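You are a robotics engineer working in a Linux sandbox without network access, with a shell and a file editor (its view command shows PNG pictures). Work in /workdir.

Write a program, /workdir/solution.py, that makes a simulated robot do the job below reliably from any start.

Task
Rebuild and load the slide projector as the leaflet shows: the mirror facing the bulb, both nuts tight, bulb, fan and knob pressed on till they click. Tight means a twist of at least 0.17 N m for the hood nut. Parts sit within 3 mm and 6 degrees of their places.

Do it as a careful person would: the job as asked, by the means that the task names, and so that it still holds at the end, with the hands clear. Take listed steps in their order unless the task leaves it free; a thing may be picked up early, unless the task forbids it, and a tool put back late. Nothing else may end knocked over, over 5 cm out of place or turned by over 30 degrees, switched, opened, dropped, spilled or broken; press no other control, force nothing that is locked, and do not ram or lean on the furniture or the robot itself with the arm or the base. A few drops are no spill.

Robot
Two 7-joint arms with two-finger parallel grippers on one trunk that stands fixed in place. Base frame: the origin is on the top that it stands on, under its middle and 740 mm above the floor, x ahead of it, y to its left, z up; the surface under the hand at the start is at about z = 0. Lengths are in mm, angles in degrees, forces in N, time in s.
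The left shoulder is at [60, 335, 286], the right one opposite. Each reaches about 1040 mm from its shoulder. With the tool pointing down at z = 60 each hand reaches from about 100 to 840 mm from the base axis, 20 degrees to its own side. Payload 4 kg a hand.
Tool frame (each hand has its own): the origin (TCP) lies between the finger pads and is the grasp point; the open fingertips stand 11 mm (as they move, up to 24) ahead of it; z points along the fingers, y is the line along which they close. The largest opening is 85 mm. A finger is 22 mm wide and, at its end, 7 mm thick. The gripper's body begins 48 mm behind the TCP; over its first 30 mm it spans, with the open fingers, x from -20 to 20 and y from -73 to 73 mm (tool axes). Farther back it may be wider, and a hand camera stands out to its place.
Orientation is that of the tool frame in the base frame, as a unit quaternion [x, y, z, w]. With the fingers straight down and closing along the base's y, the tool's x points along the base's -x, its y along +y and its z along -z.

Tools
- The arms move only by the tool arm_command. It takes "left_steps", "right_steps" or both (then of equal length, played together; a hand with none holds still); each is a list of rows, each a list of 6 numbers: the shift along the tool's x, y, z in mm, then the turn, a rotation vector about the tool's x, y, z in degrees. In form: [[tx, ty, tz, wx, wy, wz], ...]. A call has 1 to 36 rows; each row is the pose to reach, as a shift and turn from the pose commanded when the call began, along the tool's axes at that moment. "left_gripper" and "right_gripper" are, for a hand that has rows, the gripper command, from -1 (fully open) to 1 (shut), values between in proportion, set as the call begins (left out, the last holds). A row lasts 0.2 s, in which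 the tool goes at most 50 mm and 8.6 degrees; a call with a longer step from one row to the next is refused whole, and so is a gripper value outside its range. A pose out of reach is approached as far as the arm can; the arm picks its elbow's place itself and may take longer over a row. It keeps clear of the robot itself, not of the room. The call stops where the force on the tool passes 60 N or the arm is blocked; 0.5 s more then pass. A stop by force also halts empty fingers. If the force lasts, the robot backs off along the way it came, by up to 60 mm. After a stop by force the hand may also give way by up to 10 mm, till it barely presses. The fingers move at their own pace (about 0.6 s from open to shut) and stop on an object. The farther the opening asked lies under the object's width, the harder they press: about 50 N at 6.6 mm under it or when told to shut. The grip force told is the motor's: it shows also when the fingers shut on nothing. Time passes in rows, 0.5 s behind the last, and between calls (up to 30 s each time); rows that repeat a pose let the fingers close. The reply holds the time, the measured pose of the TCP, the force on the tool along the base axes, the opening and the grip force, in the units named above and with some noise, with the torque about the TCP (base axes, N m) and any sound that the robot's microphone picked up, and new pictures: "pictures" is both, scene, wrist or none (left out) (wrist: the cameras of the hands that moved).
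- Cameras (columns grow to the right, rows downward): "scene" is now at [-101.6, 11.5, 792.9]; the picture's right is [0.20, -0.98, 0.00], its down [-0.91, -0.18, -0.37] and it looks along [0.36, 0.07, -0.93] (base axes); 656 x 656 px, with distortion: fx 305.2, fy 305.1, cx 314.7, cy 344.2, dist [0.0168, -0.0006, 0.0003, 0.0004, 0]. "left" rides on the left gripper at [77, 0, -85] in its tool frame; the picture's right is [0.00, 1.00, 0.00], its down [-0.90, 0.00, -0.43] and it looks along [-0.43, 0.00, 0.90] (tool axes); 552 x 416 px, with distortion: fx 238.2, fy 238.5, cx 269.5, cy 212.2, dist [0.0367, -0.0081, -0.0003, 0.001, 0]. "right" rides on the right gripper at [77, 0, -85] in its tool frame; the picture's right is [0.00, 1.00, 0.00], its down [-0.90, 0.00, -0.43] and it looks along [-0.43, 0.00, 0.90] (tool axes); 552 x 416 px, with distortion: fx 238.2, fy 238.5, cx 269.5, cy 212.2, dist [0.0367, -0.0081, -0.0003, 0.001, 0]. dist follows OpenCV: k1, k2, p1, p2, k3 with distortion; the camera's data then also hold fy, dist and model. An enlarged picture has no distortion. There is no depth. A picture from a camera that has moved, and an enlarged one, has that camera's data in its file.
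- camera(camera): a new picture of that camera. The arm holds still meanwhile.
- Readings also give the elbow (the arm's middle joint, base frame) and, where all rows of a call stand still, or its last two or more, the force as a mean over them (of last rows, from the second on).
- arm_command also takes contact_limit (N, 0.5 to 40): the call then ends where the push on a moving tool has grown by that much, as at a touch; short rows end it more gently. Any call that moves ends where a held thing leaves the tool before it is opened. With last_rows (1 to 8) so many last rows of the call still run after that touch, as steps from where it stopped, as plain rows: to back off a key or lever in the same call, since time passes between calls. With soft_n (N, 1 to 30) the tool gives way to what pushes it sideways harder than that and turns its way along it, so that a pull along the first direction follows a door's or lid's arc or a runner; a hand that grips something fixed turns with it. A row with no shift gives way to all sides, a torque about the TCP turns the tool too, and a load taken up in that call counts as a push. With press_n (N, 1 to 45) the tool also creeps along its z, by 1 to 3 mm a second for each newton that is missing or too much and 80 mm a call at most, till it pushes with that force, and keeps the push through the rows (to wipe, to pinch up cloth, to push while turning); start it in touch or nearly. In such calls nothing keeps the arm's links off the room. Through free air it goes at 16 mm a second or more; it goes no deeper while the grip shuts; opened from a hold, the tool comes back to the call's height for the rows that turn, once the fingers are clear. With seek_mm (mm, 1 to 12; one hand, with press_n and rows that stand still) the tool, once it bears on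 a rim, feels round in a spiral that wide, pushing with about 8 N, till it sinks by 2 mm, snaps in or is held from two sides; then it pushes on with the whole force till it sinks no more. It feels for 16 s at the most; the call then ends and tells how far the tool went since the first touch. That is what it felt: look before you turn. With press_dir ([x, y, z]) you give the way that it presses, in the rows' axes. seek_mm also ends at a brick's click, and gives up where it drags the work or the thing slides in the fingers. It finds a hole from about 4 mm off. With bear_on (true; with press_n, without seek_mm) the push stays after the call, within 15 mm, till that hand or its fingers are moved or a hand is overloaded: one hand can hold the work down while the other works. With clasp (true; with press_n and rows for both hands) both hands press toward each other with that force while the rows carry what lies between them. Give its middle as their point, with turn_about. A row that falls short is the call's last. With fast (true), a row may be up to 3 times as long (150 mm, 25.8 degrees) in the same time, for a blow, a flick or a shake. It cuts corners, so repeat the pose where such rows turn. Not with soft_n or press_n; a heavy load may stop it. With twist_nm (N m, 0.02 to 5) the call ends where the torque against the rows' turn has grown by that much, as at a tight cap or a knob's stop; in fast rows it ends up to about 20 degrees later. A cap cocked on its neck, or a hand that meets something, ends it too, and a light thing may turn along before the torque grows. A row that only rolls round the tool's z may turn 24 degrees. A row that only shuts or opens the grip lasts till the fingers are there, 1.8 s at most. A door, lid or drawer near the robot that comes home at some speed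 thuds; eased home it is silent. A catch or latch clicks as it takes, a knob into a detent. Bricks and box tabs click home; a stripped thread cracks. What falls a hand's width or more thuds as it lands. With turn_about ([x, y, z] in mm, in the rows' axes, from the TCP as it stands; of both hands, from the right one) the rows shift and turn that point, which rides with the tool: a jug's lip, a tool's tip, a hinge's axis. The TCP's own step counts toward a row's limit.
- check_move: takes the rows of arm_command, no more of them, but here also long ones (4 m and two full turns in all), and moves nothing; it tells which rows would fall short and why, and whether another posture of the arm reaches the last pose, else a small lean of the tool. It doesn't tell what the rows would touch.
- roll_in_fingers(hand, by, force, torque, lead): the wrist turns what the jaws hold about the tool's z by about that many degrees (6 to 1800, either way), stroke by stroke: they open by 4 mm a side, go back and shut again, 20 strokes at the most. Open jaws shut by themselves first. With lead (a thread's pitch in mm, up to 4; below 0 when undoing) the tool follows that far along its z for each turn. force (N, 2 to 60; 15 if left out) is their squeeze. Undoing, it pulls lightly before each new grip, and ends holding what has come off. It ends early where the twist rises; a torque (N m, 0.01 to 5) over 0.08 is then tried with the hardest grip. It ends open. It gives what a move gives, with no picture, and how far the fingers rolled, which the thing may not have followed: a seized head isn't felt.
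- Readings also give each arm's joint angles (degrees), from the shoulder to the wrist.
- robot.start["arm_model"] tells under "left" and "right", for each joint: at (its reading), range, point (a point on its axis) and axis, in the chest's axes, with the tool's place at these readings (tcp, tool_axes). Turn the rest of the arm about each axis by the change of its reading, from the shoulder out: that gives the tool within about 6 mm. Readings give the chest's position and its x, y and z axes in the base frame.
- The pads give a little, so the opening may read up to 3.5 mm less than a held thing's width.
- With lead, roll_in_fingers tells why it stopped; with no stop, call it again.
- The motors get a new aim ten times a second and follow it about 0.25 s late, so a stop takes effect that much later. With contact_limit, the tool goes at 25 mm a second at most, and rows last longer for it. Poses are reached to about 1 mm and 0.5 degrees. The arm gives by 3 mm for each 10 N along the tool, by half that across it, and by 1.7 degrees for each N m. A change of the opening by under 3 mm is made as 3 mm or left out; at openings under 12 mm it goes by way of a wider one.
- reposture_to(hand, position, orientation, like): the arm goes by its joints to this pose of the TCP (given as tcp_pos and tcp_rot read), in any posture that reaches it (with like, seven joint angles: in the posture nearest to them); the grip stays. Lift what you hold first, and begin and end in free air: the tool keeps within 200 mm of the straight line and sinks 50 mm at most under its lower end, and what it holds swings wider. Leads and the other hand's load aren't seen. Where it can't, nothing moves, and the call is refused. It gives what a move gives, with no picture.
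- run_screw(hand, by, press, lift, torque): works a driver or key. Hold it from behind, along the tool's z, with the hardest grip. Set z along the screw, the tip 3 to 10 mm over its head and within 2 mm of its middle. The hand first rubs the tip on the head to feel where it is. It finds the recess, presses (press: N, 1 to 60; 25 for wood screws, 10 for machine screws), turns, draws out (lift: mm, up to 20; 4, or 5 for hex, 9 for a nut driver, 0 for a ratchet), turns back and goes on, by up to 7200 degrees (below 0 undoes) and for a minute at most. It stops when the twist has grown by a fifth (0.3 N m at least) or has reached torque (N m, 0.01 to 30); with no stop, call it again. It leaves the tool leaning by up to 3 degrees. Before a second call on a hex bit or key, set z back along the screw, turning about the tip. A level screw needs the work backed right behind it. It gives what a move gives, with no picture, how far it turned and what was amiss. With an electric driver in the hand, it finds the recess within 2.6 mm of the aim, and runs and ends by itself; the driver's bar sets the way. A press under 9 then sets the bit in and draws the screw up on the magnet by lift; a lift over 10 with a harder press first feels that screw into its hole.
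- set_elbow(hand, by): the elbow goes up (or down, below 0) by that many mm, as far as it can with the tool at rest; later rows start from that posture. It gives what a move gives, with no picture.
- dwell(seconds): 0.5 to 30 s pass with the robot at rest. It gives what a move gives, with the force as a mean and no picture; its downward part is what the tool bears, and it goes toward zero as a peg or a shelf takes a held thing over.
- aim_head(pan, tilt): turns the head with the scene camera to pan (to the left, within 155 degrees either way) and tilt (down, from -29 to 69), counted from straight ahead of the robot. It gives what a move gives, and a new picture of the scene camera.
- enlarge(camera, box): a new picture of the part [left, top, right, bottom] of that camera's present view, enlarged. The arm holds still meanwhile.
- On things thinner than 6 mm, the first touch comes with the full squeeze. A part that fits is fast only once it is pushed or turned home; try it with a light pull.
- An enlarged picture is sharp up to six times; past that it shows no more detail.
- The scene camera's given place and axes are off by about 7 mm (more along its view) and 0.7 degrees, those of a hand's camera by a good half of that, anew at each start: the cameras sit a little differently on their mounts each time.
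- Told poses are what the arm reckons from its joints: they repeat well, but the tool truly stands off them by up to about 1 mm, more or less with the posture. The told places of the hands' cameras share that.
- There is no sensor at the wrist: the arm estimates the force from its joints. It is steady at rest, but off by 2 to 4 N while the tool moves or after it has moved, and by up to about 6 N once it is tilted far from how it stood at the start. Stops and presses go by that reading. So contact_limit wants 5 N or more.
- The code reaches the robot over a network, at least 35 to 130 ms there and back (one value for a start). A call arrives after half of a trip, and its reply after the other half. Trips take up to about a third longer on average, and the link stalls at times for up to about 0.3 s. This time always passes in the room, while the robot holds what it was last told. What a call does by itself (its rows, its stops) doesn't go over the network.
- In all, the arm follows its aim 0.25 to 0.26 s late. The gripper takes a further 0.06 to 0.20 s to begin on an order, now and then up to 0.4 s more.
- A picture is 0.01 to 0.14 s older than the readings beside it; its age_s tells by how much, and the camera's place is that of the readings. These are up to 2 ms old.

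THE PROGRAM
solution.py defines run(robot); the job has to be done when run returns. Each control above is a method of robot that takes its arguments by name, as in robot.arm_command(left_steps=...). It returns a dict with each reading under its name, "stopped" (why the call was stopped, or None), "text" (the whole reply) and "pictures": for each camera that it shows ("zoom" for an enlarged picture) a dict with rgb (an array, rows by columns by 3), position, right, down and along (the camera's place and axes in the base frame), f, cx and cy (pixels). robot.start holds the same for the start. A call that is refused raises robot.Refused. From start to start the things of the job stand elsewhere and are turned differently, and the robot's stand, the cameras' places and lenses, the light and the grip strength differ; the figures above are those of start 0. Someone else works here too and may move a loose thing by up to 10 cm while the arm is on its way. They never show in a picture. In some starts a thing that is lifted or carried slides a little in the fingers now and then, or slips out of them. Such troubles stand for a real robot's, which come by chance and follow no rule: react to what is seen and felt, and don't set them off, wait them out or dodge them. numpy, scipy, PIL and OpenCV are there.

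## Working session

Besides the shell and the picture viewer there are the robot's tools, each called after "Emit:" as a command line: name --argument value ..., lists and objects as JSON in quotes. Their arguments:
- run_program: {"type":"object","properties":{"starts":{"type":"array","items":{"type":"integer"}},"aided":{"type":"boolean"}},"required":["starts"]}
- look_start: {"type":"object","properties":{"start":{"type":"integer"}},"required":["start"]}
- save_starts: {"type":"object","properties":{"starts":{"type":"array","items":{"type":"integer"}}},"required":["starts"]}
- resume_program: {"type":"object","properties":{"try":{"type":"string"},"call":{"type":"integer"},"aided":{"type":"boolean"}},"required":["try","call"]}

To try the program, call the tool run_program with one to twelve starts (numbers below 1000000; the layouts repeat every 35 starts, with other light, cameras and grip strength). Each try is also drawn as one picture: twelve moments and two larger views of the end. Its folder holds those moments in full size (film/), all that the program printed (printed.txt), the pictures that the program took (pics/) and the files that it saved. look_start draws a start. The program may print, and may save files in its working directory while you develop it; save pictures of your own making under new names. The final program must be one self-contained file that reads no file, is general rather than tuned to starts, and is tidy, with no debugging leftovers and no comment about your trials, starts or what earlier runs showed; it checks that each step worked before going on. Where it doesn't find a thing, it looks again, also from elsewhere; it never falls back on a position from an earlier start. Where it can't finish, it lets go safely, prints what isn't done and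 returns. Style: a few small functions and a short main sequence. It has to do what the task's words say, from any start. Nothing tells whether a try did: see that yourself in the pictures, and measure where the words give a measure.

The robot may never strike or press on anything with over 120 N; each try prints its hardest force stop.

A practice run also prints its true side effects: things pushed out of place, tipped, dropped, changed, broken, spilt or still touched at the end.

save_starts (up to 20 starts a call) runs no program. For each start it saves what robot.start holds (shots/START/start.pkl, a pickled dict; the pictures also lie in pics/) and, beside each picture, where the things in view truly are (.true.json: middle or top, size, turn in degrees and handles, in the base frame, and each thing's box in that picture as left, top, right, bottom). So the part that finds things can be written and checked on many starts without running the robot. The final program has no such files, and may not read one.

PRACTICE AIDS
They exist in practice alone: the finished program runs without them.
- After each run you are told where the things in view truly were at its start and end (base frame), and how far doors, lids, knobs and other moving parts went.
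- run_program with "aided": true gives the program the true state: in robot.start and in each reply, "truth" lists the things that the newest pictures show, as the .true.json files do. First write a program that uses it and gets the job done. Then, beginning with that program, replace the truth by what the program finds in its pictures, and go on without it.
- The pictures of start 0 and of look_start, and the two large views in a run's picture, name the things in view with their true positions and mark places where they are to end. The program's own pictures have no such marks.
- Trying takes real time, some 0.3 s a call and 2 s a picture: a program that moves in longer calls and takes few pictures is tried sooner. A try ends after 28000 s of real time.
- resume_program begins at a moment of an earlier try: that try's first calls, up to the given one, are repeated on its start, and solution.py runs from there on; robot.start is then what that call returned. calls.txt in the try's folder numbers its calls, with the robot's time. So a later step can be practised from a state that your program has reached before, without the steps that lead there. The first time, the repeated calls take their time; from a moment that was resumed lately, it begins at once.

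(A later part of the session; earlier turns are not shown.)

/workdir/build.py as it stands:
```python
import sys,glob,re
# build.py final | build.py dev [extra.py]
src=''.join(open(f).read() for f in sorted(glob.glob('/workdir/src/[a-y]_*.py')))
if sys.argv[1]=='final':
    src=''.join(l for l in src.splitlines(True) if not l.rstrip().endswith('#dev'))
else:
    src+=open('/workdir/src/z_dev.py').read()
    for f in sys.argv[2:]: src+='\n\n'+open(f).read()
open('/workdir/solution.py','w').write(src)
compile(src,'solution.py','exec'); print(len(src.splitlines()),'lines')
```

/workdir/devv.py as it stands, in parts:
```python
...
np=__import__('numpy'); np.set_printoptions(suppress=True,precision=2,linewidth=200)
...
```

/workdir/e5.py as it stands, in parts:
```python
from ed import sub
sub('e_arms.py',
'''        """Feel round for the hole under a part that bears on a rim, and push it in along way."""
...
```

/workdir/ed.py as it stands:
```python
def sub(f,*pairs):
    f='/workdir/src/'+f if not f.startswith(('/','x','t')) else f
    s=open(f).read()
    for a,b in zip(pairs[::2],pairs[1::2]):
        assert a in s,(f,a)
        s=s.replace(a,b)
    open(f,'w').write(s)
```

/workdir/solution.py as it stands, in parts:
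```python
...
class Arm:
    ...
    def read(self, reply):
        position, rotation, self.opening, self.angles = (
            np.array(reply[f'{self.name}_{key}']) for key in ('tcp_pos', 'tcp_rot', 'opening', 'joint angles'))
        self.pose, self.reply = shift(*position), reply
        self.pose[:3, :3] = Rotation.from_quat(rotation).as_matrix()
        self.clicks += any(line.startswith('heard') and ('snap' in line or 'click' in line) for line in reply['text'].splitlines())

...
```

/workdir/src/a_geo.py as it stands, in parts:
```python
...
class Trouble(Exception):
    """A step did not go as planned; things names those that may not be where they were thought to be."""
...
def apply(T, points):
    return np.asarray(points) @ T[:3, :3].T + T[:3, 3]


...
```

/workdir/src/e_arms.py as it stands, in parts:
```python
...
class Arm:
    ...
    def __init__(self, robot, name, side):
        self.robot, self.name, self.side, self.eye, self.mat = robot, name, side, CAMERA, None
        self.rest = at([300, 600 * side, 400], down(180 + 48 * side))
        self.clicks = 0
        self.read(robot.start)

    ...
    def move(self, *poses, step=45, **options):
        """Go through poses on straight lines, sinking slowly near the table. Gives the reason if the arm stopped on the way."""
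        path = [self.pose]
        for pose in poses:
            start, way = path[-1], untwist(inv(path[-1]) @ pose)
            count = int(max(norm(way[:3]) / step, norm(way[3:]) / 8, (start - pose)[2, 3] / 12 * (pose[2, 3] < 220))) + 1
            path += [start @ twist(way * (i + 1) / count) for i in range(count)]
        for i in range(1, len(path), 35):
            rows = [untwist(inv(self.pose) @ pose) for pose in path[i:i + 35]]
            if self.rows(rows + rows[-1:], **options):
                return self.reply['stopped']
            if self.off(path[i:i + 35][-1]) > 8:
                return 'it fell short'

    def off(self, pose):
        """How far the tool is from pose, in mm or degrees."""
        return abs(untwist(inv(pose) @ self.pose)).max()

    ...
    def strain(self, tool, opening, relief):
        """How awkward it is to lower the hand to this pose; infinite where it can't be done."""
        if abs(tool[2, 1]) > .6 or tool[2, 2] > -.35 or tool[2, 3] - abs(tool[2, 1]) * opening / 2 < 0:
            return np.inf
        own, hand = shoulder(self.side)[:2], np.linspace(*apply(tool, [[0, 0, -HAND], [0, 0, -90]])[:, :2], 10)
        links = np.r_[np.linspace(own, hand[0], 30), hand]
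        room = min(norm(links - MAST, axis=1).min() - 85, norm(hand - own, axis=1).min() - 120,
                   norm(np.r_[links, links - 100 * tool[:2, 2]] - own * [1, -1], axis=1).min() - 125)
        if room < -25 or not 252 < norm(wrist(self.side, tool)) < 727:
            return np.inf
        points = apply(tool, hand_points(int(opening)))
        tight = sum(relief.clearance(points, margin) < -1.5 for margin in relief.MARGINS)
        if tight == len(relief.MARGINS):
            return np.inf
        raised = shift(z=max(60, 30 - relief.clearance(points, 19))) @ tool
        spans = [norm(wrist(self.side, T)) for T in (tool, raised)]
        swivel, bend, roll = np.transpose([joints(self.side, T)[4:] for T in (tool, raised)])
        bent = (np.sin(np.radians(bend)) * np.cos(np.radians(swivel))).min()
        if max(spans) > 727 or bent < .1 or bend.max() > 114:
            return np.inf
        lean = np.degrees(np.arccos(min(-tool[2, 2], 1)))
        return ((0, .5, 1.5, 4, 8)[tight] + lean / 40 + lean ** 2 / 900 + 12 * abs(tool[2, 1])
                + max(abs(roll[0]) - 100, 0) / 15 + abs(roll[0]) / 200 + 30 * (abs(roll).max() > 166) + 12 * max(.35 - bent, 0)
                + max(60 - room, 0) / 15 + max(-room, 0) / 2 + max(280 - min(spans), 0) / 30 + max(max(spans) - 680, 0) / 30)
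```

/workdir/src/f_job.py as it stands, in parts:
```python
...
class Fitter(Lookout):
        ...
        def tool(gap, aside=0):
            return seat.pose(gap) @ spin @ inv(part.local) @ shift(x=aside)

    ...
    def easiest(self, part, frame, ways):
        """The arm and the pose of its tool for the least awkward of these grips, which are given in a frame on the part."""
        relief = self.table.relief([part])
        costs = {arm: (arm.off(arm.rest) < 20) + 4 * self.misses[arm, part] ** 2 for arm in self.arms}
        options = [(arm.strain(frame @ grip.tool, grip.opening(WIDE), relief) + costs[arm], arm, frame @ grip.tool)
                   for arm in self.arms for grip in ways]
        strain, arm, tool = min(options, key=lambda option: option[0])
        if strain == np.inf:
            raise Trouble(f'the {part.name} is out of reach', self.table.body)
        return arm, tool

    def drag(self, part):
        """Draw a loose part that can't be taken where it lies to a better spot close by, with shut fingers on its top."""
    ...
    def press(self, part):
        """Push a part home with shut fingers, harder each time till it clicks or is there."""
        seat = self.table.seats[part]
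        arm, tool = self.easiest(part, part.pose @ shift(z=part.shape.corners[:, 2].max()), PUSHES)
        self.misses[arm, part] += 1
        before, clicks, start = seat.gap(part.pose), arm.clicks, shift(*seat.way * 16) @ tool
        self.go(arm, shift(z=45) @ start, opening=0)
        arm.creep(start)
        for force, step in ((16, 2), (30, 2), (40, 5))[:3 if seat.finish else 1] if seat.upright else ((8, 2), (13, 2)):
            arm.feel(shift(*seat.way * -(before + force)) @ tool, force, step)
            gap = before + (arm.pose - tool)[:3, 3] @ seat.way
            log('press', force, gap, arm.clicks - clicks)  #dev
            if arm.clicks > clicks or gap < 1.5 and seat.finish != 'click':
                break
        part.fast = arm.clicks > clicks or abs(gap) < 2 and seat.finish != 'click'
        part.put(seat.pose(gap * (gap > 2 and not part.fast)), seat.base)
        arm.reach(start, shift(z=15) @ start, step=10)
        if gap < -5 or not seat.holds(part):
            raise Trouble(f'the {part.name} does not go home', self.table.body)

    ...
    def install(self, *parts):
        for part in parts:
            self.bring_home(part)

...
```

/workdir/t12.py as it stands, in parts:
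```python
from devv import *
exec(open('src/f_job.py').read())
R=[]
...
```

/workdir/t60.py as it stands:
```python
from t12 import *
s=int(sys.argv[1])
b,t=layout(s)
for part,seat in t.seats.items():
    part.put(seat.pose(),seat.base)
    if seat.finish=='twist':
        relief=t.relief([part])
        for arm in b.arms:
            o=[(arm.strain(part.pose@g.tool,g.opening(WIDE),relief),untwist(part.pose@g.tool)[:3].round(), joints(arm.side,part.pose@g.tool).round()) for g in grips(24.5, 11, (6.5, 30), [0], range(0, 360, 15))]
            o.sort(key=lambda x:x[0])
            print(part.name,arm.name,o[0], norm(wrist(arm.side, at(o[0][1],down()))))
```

```bash
cd /workdir; grep -m2 "out of reach" runs/039_start714/log.txt | cut -c100-900; sed -n 155,217p src/b_shapes.py; grep -n "class Relief" -A48 src/*.py | cut -d- -f3- | head -70; grep -h -o "the arm would meet[^)]*" runs/0[23]*/log.txt | sort | uniq -c
```

```text
 [114.0, 193.4, 213.1] F[-0.9, 2.0, 0.6] o34.3 q[ 71  36 -23  77  14  70 -10] ['right hand out of reach, approached as far as the arm can: row 8 (row 8: the arm would meet the other arm; short by 9.0 mm and 0.0 degrees)']
 [114.4, 193.0, 209.1] F[-0.5, 1.7, 1.8] o34.3 q[ 70  36 -25  77  15  70 -11] ['right hand out of reach, approached as far as the arm can: row 8 (row 8: the arm would meet the other arm; short by 5.0 mm and 0.0 degrees)']
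SLIDE_RACK_SLOTS, OPTIC_RACK_SLOTS = np.arange(-80, 81, 32), np.arange(-54, 55, 36)
SLIDE_RACK = tray(93.7, 28.5, 20, SLIDE_RACK_SLOTS, 1.9, 'wood')
OPTIC_RACK = tray(73.5, 26.5, 20, OPTIC_RACK_SLOTS, 3.4, 'wood')
STAND = lathe([(22, 0), (22, 5), (12, 5), (12, 14), (6, 14), (0, 14)], 'wood wood wood wood any')
CRADLE = block(-30.7, 30.7, -23.7, 23.7, 0, 4, 'wood') + union(block(-30.7, 5, y, y + 8, 4, 14, 'wood') for y in (-23.7, 15.7))
LEAFLET = slab(1.5, 212, [(0, z) for z in np.linspace(0, 302, 16)], 'paper').moved(turn(y=30)) + block(3, 200, -212, 212, 0, 2, 'paper')
MAST = -25, 0
TRUNK = union([lathe([(50, 0), (50, 75), (0, 75)], 'any', 16), block(-60, 45, -30, 30, 75, 130, 'any'),
               lathe([(25, 130), (25, 700)], 'any', 8).moved(shift(*MAST)),
               *(lathe([(48, 0), (52, 330), (0, 330)], 'any', 16).moved(shift(60, y)) for y in (-335, 335))])


def fingertip(opening):
    """How far the fingers end ahead of the TCP."""
    return np.interp(opening, [0, 25, 45, 60, 75, 85], [24, 24, 22, 19, 15, 11])


def hand_boxes(opening):
    """Boxes round the fingers, gripper, camera and wrist in the tool frame, as x0, x1, y0, y1, z0, z1."""
    h, tip = opening / 2, fingertip(opening)
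    finger = [(-11, 11, h, h + 7, tip - 38, tip), (-7.5, 7.5, h + 7, h + 13, tip - 40, tip - 6),
              (-18, 18, h, h + 31, tip - 55, tip - 38), (-20, 20, 0, 62 + h / 3, -90, tip - 47)]
    return np.array(finger + [(a, b, -d, -c, e, f) for a, b, c, d, e, f in finger]
                    + [(-46, 46, -46, 46, -350, -85), (-57, 98, -18, 18, -117, -80), (0, 80, -45, 45, -165, -135)])


@lru_cache
def hand_points(opening):
    """Points in the tool frame all over the hand and the way that its pads close, close-set on the fingers."""
    boxes = hand_boxes(opening)
    boxes[[0, 4], [2, 3]] += -9, 9
    boxes = [block(*box, 'any') for box in boxes]
    return np.vstack([np.r_[box.corners, box.scatter(gap=2.5 if box.corners[:, 2].max() > -22 else 7)[0]] for box in boxes])


class Relief:
    """How high a shape stands over the table, in cells of 1 mm, with margins of several widths round it."""
    CORNER, SIZE, MARGINS = (-300, -1000), (1300, 2000), (0, 1, 3, 8, 15)

    def __init__(self, shape):
        self.tenths = {0: np.zeros(self.SIZE[::-1], np.uint16)}
        tops = shape.quads[..., 2].max(1)
        for i in np.argsort(tops):
            cv2.fillConvexPoly(self.tenths[0], np.int32((shape.quads[i, :, :2] - self.CORNER) * 16), float(10 * tops[i]), shift=4)

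    def cells(self, points):
        return tuple(np.clip(points[:, :2] - self.CORNER + .5, 0, np.subtract(self.SIZE, 1)).astype(int).T[::-1])

    def under(self, points, margin):
        if margin not in self.tenths:
            self.tenths[margin] = cv2.dilate(self.tenths[0], cv2.getStructuringElement(cv2.MORPH_ELLIPSE, (2 * margin + 1,) * 2))
        return self.tenths[margin][self.cells(points)] / 10

    def room(self, points):
        """How far each point is from the nearest thing."""
        return cv2.distanceTransform(np.uint8(self.tenths[0] == 0), cv2.DIST_L2, 3)[self.cells(points)]

    def clearance(self, points, margin):
        return (points[:, 2] - self.under(points, margin)).min()

    def unrest(self, points):
        """How far the points of a thing would be sunk into the table or afloat in the air."""
        return max(-points[:, 2].min() - 1, self.clearance(points, 3) - 2, 0)
src/b_shapes.py:190:class Relief:
    """How high a shape stands over the table, in cells of 1 mm, with margins of several widths round it."""
    CORNER, SIZE, MARGINS = (-300, -1000), (1300, 2000), (0, 1, 3, 8, 15)

    def __init__(self, shape):
        self.tenths = {0: np.zeros(self.SIZE[::-1], np.uint16)}
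        tops = shape.quads[..., 2].max(1)
        for i in np.argsort(tops):
            cv2.fillConvexPoly(self.tenths[0], np.int32((shape.quads[i, :, :2] - self.CORNER) * 16), float(10 * tops[i]), shift=4)

    def cells(self, points):
        return tuple(np.clip(points[:, :2] - self.CORNER + .5, 0, np.subtract(self.SIZE, 1)).astype(int).T[::-1])

    def under(self, points, margin):
        if margin not in self.tenths:
            self.tenths[margin] = cv2.dilate(self.tenths[0], cv2.getStructuringElement(cv2.MORPH_ELLIPSE, (2 * margin + 1,) * 2))
        return self.tenths[margin][self.cells(points)] / 10

    def room(self, points):
        """How far each point is from the nearest thing."""
        return cv2.distanceTransform(np.uint8(self.tenths[0] == 0), cv2.DIST_L2, 3)[self.cells(points)]

    def clearance(self, points, margin):
        return (points[:, 2] - self.under(points, margin)).min()

    def unrest(self, points):
        """How far the points of a thing would be sunk into the table or afloat in the air."""
        return max(-points[:, 2].min() - 1, self.clearance(points, 3) - 2, 0)
      1 the arm would meet the other arm; short by 21.0 mm and 0.0 degrees
     20 the arm would meet the other arm; short by 25.0 mm and 2.0 degrees
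      1 the arm would meet the other arm; short by 26.0 mm and 2.0 degrees
      1 the arm would meet the other arm; short by 29.0 mm and 2.0 degrees
      1 the arm would meet the other arm; short by 3.0 mm and 3.0 degrees
      1 the arm would meet the other arm; short by 4.0 mm and 0.0 degrees
     20 the arm would meet the other arm; short by 5.0 mm and 0.0 degrees
      1 the arm would meet the other arm; short by 5.0 mm and 2.0 degrees
      1 the arm would meet the other arm; short by 5.0 mm and 3.0 degrees
      7 the arm would meet the other arm; short by 6.0 mm and 0.0 degrees
      1 the arm would meet the other arm; short by 6.0 mm and 2.0 degrees
      5 the arm would meet the other arm; short by 7.0 mm and 0.0 degrees
      2 the arm would meet the other arm; short by 8.0 mm and 0.0 degrees
      2 the arm would meet the other arm; short by 9.0 mm and 0.0 degrees
      1 the arm would meet the other arm; short by 9.0 mm and 1.0 degrees
      1 the arm would meet the robot's body; short by 10.0 mm and 0.0 degrees
      1 the arm would meet the robot's body; short by 10.0 mm and 3.0 degrees
      1 the arm would meet the robot's body; short by 15.0 mm and 1.0 degrees
      2 the arm would meet the robot's body; short by 16.0 mm and 1.0 degrees
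      1 the arm would meet the robot's body; short by 19.0 mm and 1.0 degrees
      1 the arm would meet the robot's body; short by 23.0 mm and 1.0 degrees
      1 the arm would meet the robot's body; short by 27.0 mm and 8.0 degrees
      1 the arm would meet the robot's body; short by 28.0 mm and 2.0 degrees
      2 the arm would meet the robot's body; short by 36.0 mm and 2.0 degrees
      1 the arm would meet the robot's body; short by 36.0 mm and 3.0 degrees
      1 the arm would meet the robot's body; short by 37.0 mm and 3.0 degrees
      1 the arm would meet the robot's body; short by 39.0 mm and 3.0 degrees
      1 the arm would meet the robot's body; short by 4.0 mm and 1.0 degrees
      2 the arm would meet the robot's body; short by 9.0 mm and 3.0 degrees
      1 the arm would meet the robot's body; short by 9.0 mm and 4.0 degrees
```

```bash
cd /workdir; cp -r src src_bak_1915; python3 - <<'EOF'
from ed import sub
sub('e_arms.py', """        self.clicks = 0
""", """        self.clicks, self.barred = 0, []
""", """            if self.off(path[i:i + 35][-1]) > 8:
""", """            if self.off(path[i:i + 35][-1]) > 8:
                self.barred.append(path[-1])
""", """        links = np.r_[np.linspace(own, hand[0], 30), hand]
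""", """        links = np.r_[np.linspace(own, hand[0], 30), hand, apply(tool, [[45, 0, -100]])[:, :2]]
""", """        lean = np.degrees(np.arccos(min(-tool[2, 2], 1)))
        return ((0, .5, 1.5, 4, 8)[tight] + lean / 40 + lean ** 2 / 900 + 12 * abs(tool[2, 1])
""", """        lean = np.degrees(np.arccos(min(-tool[2, 2], 1)))
        failures = sum(norm((tool - pose)[:3] / [1.2, 1.2, 1.2, 200]) < 1 for pose in self.barred)
        return ((0, .5, 1.5, 4, 8)[tight] + lean / 40 + lean ** 2 / 900 + 12 * abs(tool[2, 1]) + 5 * failures
""")
sub('f_job.py', """            raise Trouble(f'the {part.name} is out of reach', self.table.body)
        return arm, tool
""", """            raise Trouble(f'the {part.name} is out of reach', self.table.body)
        self.misses[arm, part] += 1
        return arm, tool
""", """        self.misses[arm, part] += 1
        before,""", """        before,""")
EOF
OMP_NUM_THREADS=1 python3 t60.py 14
(OMP_NUM_THREADS=1 python3 t12.py 0 1 2 3 4 5 6 7 8 9 10 11 > tmp/t12c.txt 2>&1 &  OMP_NUM_THREADS=1 python3 t12.py 12 13 14 15 16 17 18 19 20 21 22 23 > tmp/t12d.txt 2>&1; wait)
python3 - <<'EOF'
import re
def rd(fs):
    d={}
    for f in fs:
        for l in open(f):
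            m=re.match(r'(\d+) (\[.*?\]) (.*) \d+$',l.strip())
            if m: d[int(m[1])]=(m[2],re.findall(r'[a-z ]+:[\d.inf]+[lr]\d+\*?|NOPRESS',m[3]))
    return d
a=rd(['/workdir/tmp/t12a.txt','/workdir/tmp/t12b.txt']); b=rd(['/workdir/tmp/t12c.txt','/workdir/tmp/t12d.txt'])
for k in b:
    if k in a:
        print(k,a[k][0],b[k][0],[x for x in a[k][1] if x not in b[k][1]],'->',[x for x in b[k][1] if x not in a[k][1]])
EOF
```

```text
rear nut left (inf, array([112., 192., 133.]), array([ 70.,  -3.,   0., 150.,  -0.,  33., 115.])) 218.27791917644808
rear nut right (np.float64(4.0083471094975005), array([112., 192., 133.]), array([ 84.,  39.,   0.,  84.,  -0.,  57., -59.])) 552.2003712421787
front nut left (np.float64(1.5048599785689285), array([256., 109., 133.]), array([ 49.,  15.,   0., 128.,  -0.,  37.,   1.])) 337.6155357799756
front nut right (np.float64(1.520549828290268), array([256., 109., 133.]), array([66., 34.,  0., 94., -0., 52.,  4.])) 509.9453402081443
0 [6, 6] [6, 6] [] -> []
1 [6, 6] [6, 6] [' yellow:3.5l0', ' red sl:2.3l0'] -> [' yellow:4.4l0', ' red sl:3.1l0']
2 [6, 6] [6, 6] [' mirror:3.2r2', ' rear c:1.8r0'] -> [' mirror:4.3l9', ' rear c:3.1r14']
3 [6, 6] [6, 6] [' lens:2.3r4', ' white :2.2l0', ' yellow:3.7l0', ' red sl:2.9l0'] -> [' lens:3.4r4', ' white :3.2l0', ' yellow:4.0l0', ' red sl:3.9l0']
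4 [6, 6] [6, 6] [' lens:2.7r4', ' white :3.3l0', ' green :2.3l0', ' red sl:4.3l0', ' orange:2.3l0'] -> [' lens:3.2r4', ' white :4.5l0', ' green :2.7l0', ' red sl:4.9l0', ' orange:3.8l0']
5 [6, 6] [6, 6] [' white :4.7l1', ' green :2.4l0', ' red sl:7.1l0', ' orange:3.1l0'] -> [' white :5.2r4', ' green :3.7r2', ' red sl:12.1l1', ' orange:5.3l0']
6 [6, 6] [6, 6] [' mirror:1.8r0'] -> [' mirror:2.2r0']
7 [6, 6] [6, 6] [' magazi:4.4r0', ' white :3.7r0', ' blue s:2.2r0'] -> [' magazi:4.6r0', ' white :4.6r0', ' blue s:3.1r0']
8 [6, 4] [6, 4] [' yellow:3.7l0', ' red sl:2.5l0'] -> [' yellow:5.8l2', ' red sl:3.1r2']
9 [6, 6] [6, 6] [' front :3.3l1'] -> [' front :4.4l2']
10 [6, 6] [6, 6] [' yellow:3.1l0', ' red sl:2.3l0'] -> [' yellow:3.6l0', ' red sl:3.3l0']
11 [6, 6] [6, 6] [] -> []
12 [6, 6] [6, 6] [' bulb:15.4l11*', ' bulb:9.9r0'] -> [' bulb:16.9l11*', ' bulb:9.9r7']
13 [6, 6] [6, 6] [] -> []
14 [6, 6] [6, 6] [] -> []
15 [6, 6] [6, 6] [' mirror:4.9r0', ' rear c:3.1r0'] -> [' mirror:4.9r33', ' rear c:3.9r16']
16 [6, 6] [6, 6] [' heat f:5.6r15', ' front :6.9r8', ' blue s:3.7l0', ' green :5.1l0'] -> [' heat f:5.7r18', ' front :7.1r9', ' blue s:5.3r4', ' green :8.7l0']
17 [6, 6] [6, 6] [' white :2.5l0', ' yellow:3.2l0', ' red sl:2.6l0'] -> [' white :2.6l0', ' yellow:4.2l0', ' red sl:3.6l0']
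18 [4, 6] [4, 6] [' magazi:9.9r0*', ' magazi:4.1l0'] -> [' magazi:11.0r0*', ' magazi:5.2l0']
19 [6, 6] [6, 6] [' white :2.4l0', ' yellow:4.1l0', ' red sl:3.4l0', ' orange:2.3l0'] -> [' white :3.8l0', ' yellow:4.4l0', ' red sl:4.2l0', ' orange:2.8l0']
20 [6, 6] [6, 6] [' white :4.2l0', ' yellow:7.9l1', ' green :2.3l0', ' red sl:5.6l1', ' orange:2.9l0'] -> [' white :5.3r4', ' yellow:8.4l1', ' green :3.4l1', ' red sl:6.6l1', ' orange:4.7l0']
21 [6, 6] [6, 6] [' rear c:1.7r0'] -> [' rear c:2.6r0']
22 [6, 6] [6, 6] [' bulb:17.5r4*', ' bulb:11.0r0', ' mirror:4.7r2', ' white :3.7l0', ' yellow:5.8l0', ' red sl:4.6l0'] -> [' bulb:18.7r3*', ' bulb:9.3l7', ' mirror:4.8r2', ' white :5.0l0', ' yellow:6.0l0', ' red sl:5.5l0']
23 [6, 4] [6, 4] ['fan:1.1r0', ' rear n:1.9l1'] -> ['fan:1.3r2', ' rear n:2.8l2']
```

```bash
cd /workdir; python3 - <<'EOF'
from ed import sub
sub('e_arms.py', """        links = np.r_[np.linspace(own, hand[0], 30), hand, apply(tool, [[45, 0, -100]])[:, :2]]
""", """        links, camera = np.r_[np.linspace(own, hand[0], 30), hand], apply(tool, [[45, 0, -100]])[:, :2]
""", """norm(np.r_[links, links - 100 * tool[:2, 2]] - own * [1, -1], axis=1)""", """norm(np.r_[links, links - 100 * tool[:2, 2], camera] - own * [1, -1], axis=1)""")
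EOF
OMP_NUM_THREADS=1 python3 t60.py 14
cat > x4.py <<'EOF'

RESUME = '/workdir/runs/039_start714/state_hood.pkl'
def rebuild(fitter):
    t = fitter.table
    fitter.install(*t.nuts, t.knob)
EOF
cat x1.py x4.py > x5.py; python3 build.py dev x5.py; grep checkpoint runs/039_start714/log.txt
```

```text
rear nut left (inf, array([112., 192., 133.]), array([ 70.,  -3.,   0., 150.,  -0.,  33., 115.])) 218.27791917644808
rear nut right (np.float64(4.0083471094975005), array([112., 192., 133.]), array([ 84.,  39.,   0.,  84.,  -0.,  57., -59.])) 552.2003712421787
front nut left (np.float64(1.5048599785689285), array([256., 109., 133.]), array([ 49.,  15.,   0., 128.,  -0.,  37.,   1.])) 337.6155357799756
front nut right (np.float64(1.520549828290268), array([256., 109., 133.]), array([66., 34.,  0., 94., -0., 52.,  4.])) 509.9453402081443
1710 lines
==== checkpoint ready call 79 cpu 54.85 
==== checkpoint fan call 102 cpu 58.56 
==== checkpoint bulb call 154 cpu 79.08 
==== checkpoint mirror call 174 cpu 83.21 
==== checkpoint rear_condenser call 204 cpu 89.07 
==== checkpoint heat_filter call 223 cpu 92.27 
==== checkpoint front_condenser call 240 cpu 95.13 
==== checkpoint hood call 328 cpu 133.94 
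```

Emit:
resume_program --try "039_start714" --call 328 --aided true

```text
start 714: the program ran to its end; ended at 1491 s after 109 calls; force stops 0; side effects: none; picture: runs/040_start714/film.png
truly, at the start (base frame, mm): projector body middle [239.0, 107.0, 58.0], turned -5.0 degrees; red-framed mirror middle [183.0, 336.0, 29.0], turned -88.0 degrees; condenser lens middle [180.0, 408.0, 29.0], turned -88.0 degrees; green heat filter middle [182.0, 372.0, 29.0], turned -88.0 degrees; condenser lens middle [184.0, 300.0, 29.0], turned -88.0 degrees; lamp hood middle [494.0, 456.0, 40.0], turned 39.0 degrees; projection lens middle [417.0, -383.0, 23.0], turned 5.0 degrees; slide magazine middle [378.0, -282.0, 13.0], turned 155.0 degrees; white photo slide middle [256.0, -173.0, 31.0], turned -85.0 degrees; blue photo slide middle [248.0, -77.0, 31.0], turned -85.0 degrees; yellow photo slide middle [261.0, -236.0, 31.0], turned -85.0 degrees; green photo slide middle [251.0, -109.0, 31.0], turned -85.0 degrees; red photo slide middle [259.0, -205.0, 31.0], turned -85.0 degrees; orange photo slide middle [253.0, -141.0, 31.0], turned -85.0 degrees; orange fan middle [25.0, 431.0, 16.0], turned 98.0 degrees; focus knob middle [163.0, -48.0, 9.0], turned -153.0 degrees
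truly, at the end (base frame, mm): projector body middle [239.0, 107.0, 58.0], turned -5.0 degrees; lamp hood middle [192.0, 152.0, 80.0], turned -5.0 degrees; projection lens middle [417.0, -383.0, 23.0], turned 5.0 degrees; slide magazine middle [378.0, -282.0, 13.0], turned 155.0 degrees; white photo slide middle [256.0, -173.0, 31.0], turned -85.0 degrees; blue photo slide middle [248.0, -77.0, 31.0], turned -85.0 degrees; yellow photo slide middle [261.0, -236.0, 31.0], turned -85.0 degrees; green photo slide middle [251.0, -109.0, 31.0], turned -85.0 degrees; red photo slide middle [259.0, -205.0, 31.0], turned -85.0 degrees; orange photo slide middle [253.0, -141.0, 31.0], turned -85.0 degrees; focus knob middle [334.0, 43.0, 53.0], turned -121.0 degrees; hood nut middle [113.0, 193.0, 109.0], turned 162.0 degrees; hood nut middle [256.0, 109.0, 109.0], turned 163.0 degrees
rear nut: the rear nut is not in the fingers
```

```bash
cd /workdir; W=200 ./lg 040_start714 | grep -v "truth\|^marks\|^match" | head -50; grep -c "out of reach" runs/040_start714/log.txt
```

```text
plan rear nut 7.09 4.27 left 4 0 
refit rear nut 1.51 [-1.17 -2.22 -0.1 ] [ 0.01 -0.01 -1.17] [1]
trouble rear nut the rear nut is not in the fingers ['rear nut'] 
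locate rear nut 1.50 91.88 [ 157.1 -317.5 0.1 0. 0. -164.3] [2]
locate rear nut 1.30 1.82 [ 157.3 -317.6 1.1 -0.5 -1.1 72.7] [3]
plan rear nut 8.01 3.48 right 6 0 
refit rear nut 1.34 [ 1.15 0.05 -0.25] [-0. 0.02 0.32] [4]
held rear nut 0.80 [ 0.09 0.1 0.38 -0.1 -0.92 0.08] [5]
there body 0.58 [ 0.09 0.44 -0.72 0.1 ] 
pin body 0.21 [-0.32 0.75 0.24 -0.1 ] [6]
held rear nut 0.80 [-0.31 0.07 0.42 -0.17 -0.02 0.13] [7]
there body 0.84 [ 0.41 -1.37 -0.56 -0.06] 
pin body 0.14 [ 0.35 0.02 -0.36 -0.04] [8]
gap rear nut 7.55 [0.82 0.72 7.55] False 
tighten 0.00 the twist at the wrist rose to the torque asked for 
==== checkpoint rear_nut call 384 cpu 14.87 
plan front nut 1.50 0.53 right 2 0 
refit front nut 1.45 [-1.23 -1.97 0.09] [ 0. 0. -1.76] [9]
held front nut 1.18 [ 0.26 0.37 -0.2 -0.02 -0.28 -0.02] [10]
there body 0.66 [-0.73 0.77 -0.06 0.12] 
pin body 0.69 [-0.08 0.49 0.51 -0.08] [11]
held front nut 1.17 [ 0.09 0.04 -0.17 -0.05 0.07 0. ] [12]
there body 0.72 [-0.11 -0.54 -0.19 0.09] 
pin body 0.78 [-0.12 0.5 0.37 -0.09] [13]
gap front nut 6.48 [ 0.45 -0.02 6.48] False 
tighten -0.03 the twist at the wrist rose to the torque asked for 
==== checkpoint front_nut call 409 cpu 20.35 
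plan knob 1.54 0.02 left 0 0 
refit knob 1.27 [-0.65 -0.41 -0.2 ] [ 0. -0. -0.41] [14]
held knob 1.06 [ 0.25 0.16 -0.55 0.04 -0.13 -0.01] [15]
there body 0.53 [-1.11 -0.5 -1.14 0.21] 
pin body 0.63 [-0.02 -0. -0.13 -0. ] [16]
held knob 1.10 [-0.27 -0. 0.42 -0.02 0.41 0.01] [17]
there body 0.61 [-0.31 0.13 -0.27 -0.02] 
pin body 0.67 [ 0. 0.01 -0.09 -0.01] [18]
gap knob 1.60 [ 0.42 -0.06 1.6 ] False 
press 16 1.85 0 
press 30 0.65 1 
==== checkpoint knob call 434 cpu 23.52 
==== end call 437 cpu 23.67 
0
```

```bash
cd /workdir; python3 build.py final; awk 'length>140' solution.py | head; python3 -m pyflakes solution.py 2>&1 | head; grep -n "dev\b\|log(\|truth" solution.py | head; python3 - <<'EOF'
import ast,re,collections
src=open('/workdir/solution.py').read(); t=ast.parse(src)
names=collections.Counter(re.findall(r'[A-Za-z_]\w*',src))
defs=[n.name for n in ast.walk(t) if isinstance(n,(ast.FunctionDef,ast.ClassDef))]+[x.id for n in ast.walk(t) if isinstance(n,ast.Assign) for y in n.targets for x in ast.walk(y) if isinstance(x,ast.Name)]+[x.attr for x in ast.walk(t) if isinstance(x,ast.Attribute) and isinstance(x.ctx,ast.Store)]
print([d for d in set(defs) if names[d]<2])
print(sorted([(n.end_lineno-n.lineno+1,n.name) for n in ast.walk(t) if isinstance(n,ast.FunctionDef)])[-8:])
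EOF
cat src/b_shapes.py | sed -n 1,154p
```

```text
1553 lines
python3.13: No module named pyflakes
337:    return np.log(rgb + 6) @ np.float32([[1 / 3, 1, -.5], [1 / 3, 0, 1], [1 / 3, -1, -.5]])
['__add__']
[(20, 'matches'), (22, 'insert'), (22, 'route'), (22, 'take'), (24, '__init__'), (24, 'bring_home'), (25, 'strain'), (28, 'align')]


# ---------------------------------------------------------------- shapes

class Shape:
    """Painted quads, with the edges between them and the normals on both sides of each edge."""

    def __init__(self, *arrays):
        self.quads, self.normals, self.paints, self.edges, self.sides, self.marked = self.arrays = arrays

    def __add__(self, other):
        return union([self, other])

    def moved(self, T):
        R = T[:3, :3].T
        return Shape(apply(T, self.quads), self.normals @ R, self.paints, apply(T, self.edges), self.sides @ R, self.marked)

    @cached_property
    def corners(self):
        """The outermost points."""
        points = self.quads.reshape(-1, 3)
        return np.unique(points[(points @ np.transpose(list(itertools.product((-1, 0, 1), repeat=3)))).argmax(0)], axis=0)

    def painted(self, paint):
        return Shape(self.quads, self.normals, np.full(len(self.paints), paint), *self.arrays[3:])

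    def scatter(self, count=None, gap=None):
        """Points spread over the surface, with their normals and paints."""
        a, b, c, d = self.quads.transpose(1, 0, 2)
        area = np.cumsum(norm(np.cross(c - a, d - b), axis=1) / 2)
        count = count or int(area[-1] / gap ** 2)
        face = np.searchsorted(area, (np.arange(count) + .5) / count * area[-1])
        u, v = (np.arange(count) * [[.7548777], [.5698403]] % 1)[..., None]
        points = (a[face] * (1 - u) + b[face] * u) * (1 - v) + (d[face] * (1 - u) + c[face] * u) * v
        return points, self.normals[face], self.paints[face]


def union(shapes):
    return Shape(*map(np.concatenate, zip(*(shape.arrays for shape in shapes))))


def skin(rings, paints):
    """The surface over a stack of rings of points, with one paint or one for each band."""
    rings = np.array(rings, float)
    ahead = np.roll(rings, -1, 1)
    quads = np.stack([rings[:-1], ahead[:-1], ahead[1:], rings[1:]], 2)
    N = np.cross(quads[:, :, 2] - quads[:, :, 0], quads[:, :, 3] - quads[:, :, 1])
    N /= norm(N, axis=2, keepdims=True)
    paints = np.broadcast_to(np.array(paints.split())[:, None], N.shape[:2])
    edges = np.r_[np.stack([rings[:-1], rings[1:]], 2), np.stack([rings, ahead], 2)]
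    sides = np.r_[np.stack([np.roll(N, 1, 1), N], 2), np.stack([np.r_[N[:1], N], np.r_[N, N[-1:]]], 2)]
    marked = (sides[:, :, 0] * sides[:, :, 1]).sum(2) < .855
    marked[len(N):] |= np.r_[paints, [[''] * N.shape[1]]] != np.r_[[[''] * N.shape[1]], paints]
    real = norm(edges[:, :, 0] - edges[:, :, 1], axis=2) > 1e-3
    return Shape(quads.reshape(-1, 4, 3), N.reshape(-1, 3), paints.ravel(), edges[real], sides[real], marked[real])


def circle(n):
    angles = np.arange(n) * 2 * np.pi / n
    return np.c_[np.cos(angles), np.sin(angles)]


def lathe(profile, paints, n=32):
    """A body of revolution about z; the profile of (radius, height) runs up the outside."""
    return skin([np.c_[r * circle(n), [z] * n] for r, z in profile], paints)


def slab(x, y, profile, paints):
    """Like lathe, for a rectangle of half sizes x and y; the profile gives (inset, height)."""
    return skin([np.c_[SQUARE * np.maximum([x - inset, y - inset], 0) * (inset < 99), [z] * 4] for inset, z in profile], paints)


def block(x0, x1, y0, y1, z0, z1, paint):
    return slab((x1 - x0) / 2, (y1 - y0) / 2, [(99, z0), (0, z0), (0, z1), (99, z1)], paint).moved(shift((x0 + x1) / 2, (y0 + y1) / 2))


def ridge(x0, x1, y0, y1, z0, z1, bevels, paint):
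    """A block without a bottom, whose top is bevelled at its (x0, x1, y0, y1) sides."""
    foot = np.array([x0, x1, y0, y1], float)
    top = foot + np.multiply(bevels, [1, -1, 1, -1])
    levels = (foot, z0), (foot, z1 - 1.6 * max(bevels)), (top, z1), (np.repeat([x0 + x1, y0 + y1], 2) / 2, z1)
    return skin([np.c_[r[[1, 0, 0, 1]], r[[3, 3, 2, 2]], [z] * 4] for r, z in levels], paint)


def twice(shape):
    return shape + shape.moved(turn(z=180))


def tray(length, width, height, slots, gap, paint):
    """Side walls and the dividers between slots, for a rack or the magazine."""
    ends = np.r_[-length, np.repeat(slots, 2) + np.tile([-gap, gap], len(slots)), length].reshape(-1, 2)
    dividers = union(ridge(a, b, 3 - width, width - 3, 0, height, (2, 2, 0, 0), paint) for a, b in ends)
    return dividers + twice(ridge(-length, length, width - 3, width, 0, height, (0, 0, 1.1, 0), paint))


def plate(thickness, rim, window, paint):
    """A frame that stands across x; its rim and its window are rings of points."""
    rings = [np.c_[[side * thickness / 2] * len(ring), ring] for side in (-1, 1) for ring in [0 * window, window, rim][::-side]]
    return skin(rings, f'any {paint} {paint} {paint} any')


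def disc(radius, paint):
    return lathe([(radius, 0), (0, 0)], paint, 24)


def patch(x, y, paint):
    return slab(x, y, [(0, 0), (99, 0)], paint)


SQUARE = np.array([[1, 1], [-1, 1], [-1, -1], [1, -1]])
ALONG_X = turn(y=90)
AXIS = 40
FAN_SHAFT, SOCKET, KNOB_SHAFT, FRAME = (-116, AXIS), (-49, AXIS), (99, -55), (-36, -56)
STUDS, PITCH = ((-135, 74), (15, 3)), 1
OPTIC_SLOTS = -77, -21, 3, 27
SLIDE_SLOTS = np.arange(-45, 46, 18)

SHAFT = lathe([(8, 40), (8, 44), (3, 44), (3, 54), (2, 55), (0, 55)], 'grey grey steel steel steel', 20)
POSTS = twice(ridge(-6.43, 6.43, 23.5, 26.57, 40, 60, (0, 0, 1.2, 0), 'steel')
              + ridge(3.35, 6.43, 19.5, 23.5, 40, 60, (1.2, 0, 0, 0), 'steel')
              + ridge(-6.43, -3.35, 19.5, 23.5, 40, 60, (0, 1.2, 0, 0), 'steel'))
BASE = skin([np.c_[(np.repeat(SQUARE, 4, 0) * [146, 91] + r * circle(12)[(np.arange(16) - np.arange(16) // 4) % 12]) * (r > 0), [z] * 16]
             for r, z in [(1, 4), (3.1, 5.3), (4, 7.5), (4, 36.5), (3.1, 38.7), (1.8, 39.7), (.1, 40), (0, 40)]], 'beige')
FITTINGS = union([
    SHAFT.moved(shift(*FAN_SHAFT)), SHAFT.moved(shift(*KNOB_SHAFT)),
    lathe([(11, 40), (11, 48), (6.25, 48), (6.25, 40), (0, 40)], 'white white any any').moved(shift(*SOCKET)),
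    *(POSTS.moved(shift(x, AXIS)) for x in OPTIC_SLOTS),
    *(lathe([(2.8, 40), (2.8, 114), (2, 115), (0, 115)], 'steel', 16).moved(shift(*stud)) for stud in STUDS),
    block(49, 55, 10, 22, 40, 94, 'grey'), block(49, 55, 58, 70, 40, 94, 'grey'),
    block(49, 55, 22, 58, 79, 94, 'grey'), block(49, 55, 22, 58, 40, 51, 'grey'),
    lathe([(20.45, 73.1), (25.2, 73.1), (25.2, 109.2), (20.45, 109.2), (20.45, 73.1)], 'grey').moved(shift(0, AXIS, 65) @ ALONG_X),
    slab(59.8, 33.2, [(0, 40), (0, 48), (2.5, 48), (4, 46.5), (4, 40)], 'grey').moved(shift(*FRAME))])

FAN = lathe([(0, 0), (22, 0), (22, 3), (8, 3), (8, 31), (7, 32), (0, 32)], 'orange') + union(
    block(8, 21.5, -.7, .7, 3, 15, 'orange').moved(turn(z=45 * i)) for i in range(8))
BULB = lathe([(0, 0), (4, 0), (6, 2), (6, 14), (9, 18), (9, 42), (7, 46), (0, 46)], 'steel steel steel cream cream cream cream')
KNOB = lathe([(0, 0), (14, 0), (14, 16.5), (12.5, 18), (10, 18), (0, 18)], 'black black black black steel')
NUT = lathe([(3.3, 0), (7, 0), (7, 4), (12.3, 4), (12.3, 14), (3.3, 14), (3.3, 0)], 'brass brass brass brass brass any')
LENS = lathe([(0, -35), (18.5, -35), (20, -33.5), (20, 9), (23.45, 9), (23.45, 34), (22.45, 35), (17.8, 35), (0, 35)],
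             'steel steel steel black black black black any')
HOOD_HOLES = union(disc(3.8, 'black').moved(shift(*hole, 62.05)) for hole in ((-81.5, 34), (68.5, -37)))
HOOD = union([
    block(-94.75, 94.75, -47.1, 47.1, 59, 62, 'grey'), block(-94.75, -91.75, -44.1, 44.1, 0, 59, 'grey'),
    block(-94.75, 94.75, 44.1, 47.1, 0, 59, 'grey'), block(-94.75, 94.75, -47.1, -44.1, 0, 59, 'grey'),
    slab(30, 12, [(0, 62), (0, 80), (99, 80)], 'any white'),
    *(patch(1.75, 8.4, 'black').moved(shift(6.75 * i - 23.6, 0, 80.05)) for i in range(8)),
    HOOD_HOLES])
MAGAZINE = union([tray(55, 28.55, 26, SLIDE_SLOTS, 1.8, 'pale'), patch(55, 28.55, 'pale').moved(shift(z=-.45) @ turn(x=180)),
                  *(patch(1.8, 25.5, 'black').moved(shift(x, 0, 22.8)) for x in SLIDE_SLOTS)])
SLIDES = {colour: plate(3, SQUARE * 25, SQUARE * [18, 12], colour) for colour in ('white', 'blue', 'yellow', 'green', 'red', 'orange')}
LANDSCAPE = twice(union(patch(2.5, 18, paint).moved(shift(1.5, 0, z) @ ALONG_X) for paint, z in (('sky', 9.5), ('hill', -9.5))))
MIRROR, FILTER, CONDENSER = (plate(6, 23 * circle(24) / abs(circle(24)).max(1, keepdims=True), 17.75 * circle(24), colour)
                             for colour in ('red', 'green', 'black'))
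MIRROR_FACES = disc(17, 'shine').moved(ALONG_X @ shift(z=3)) + disc(17, 'dull').moved(turn(y=-90) @ shift(z=3))
```

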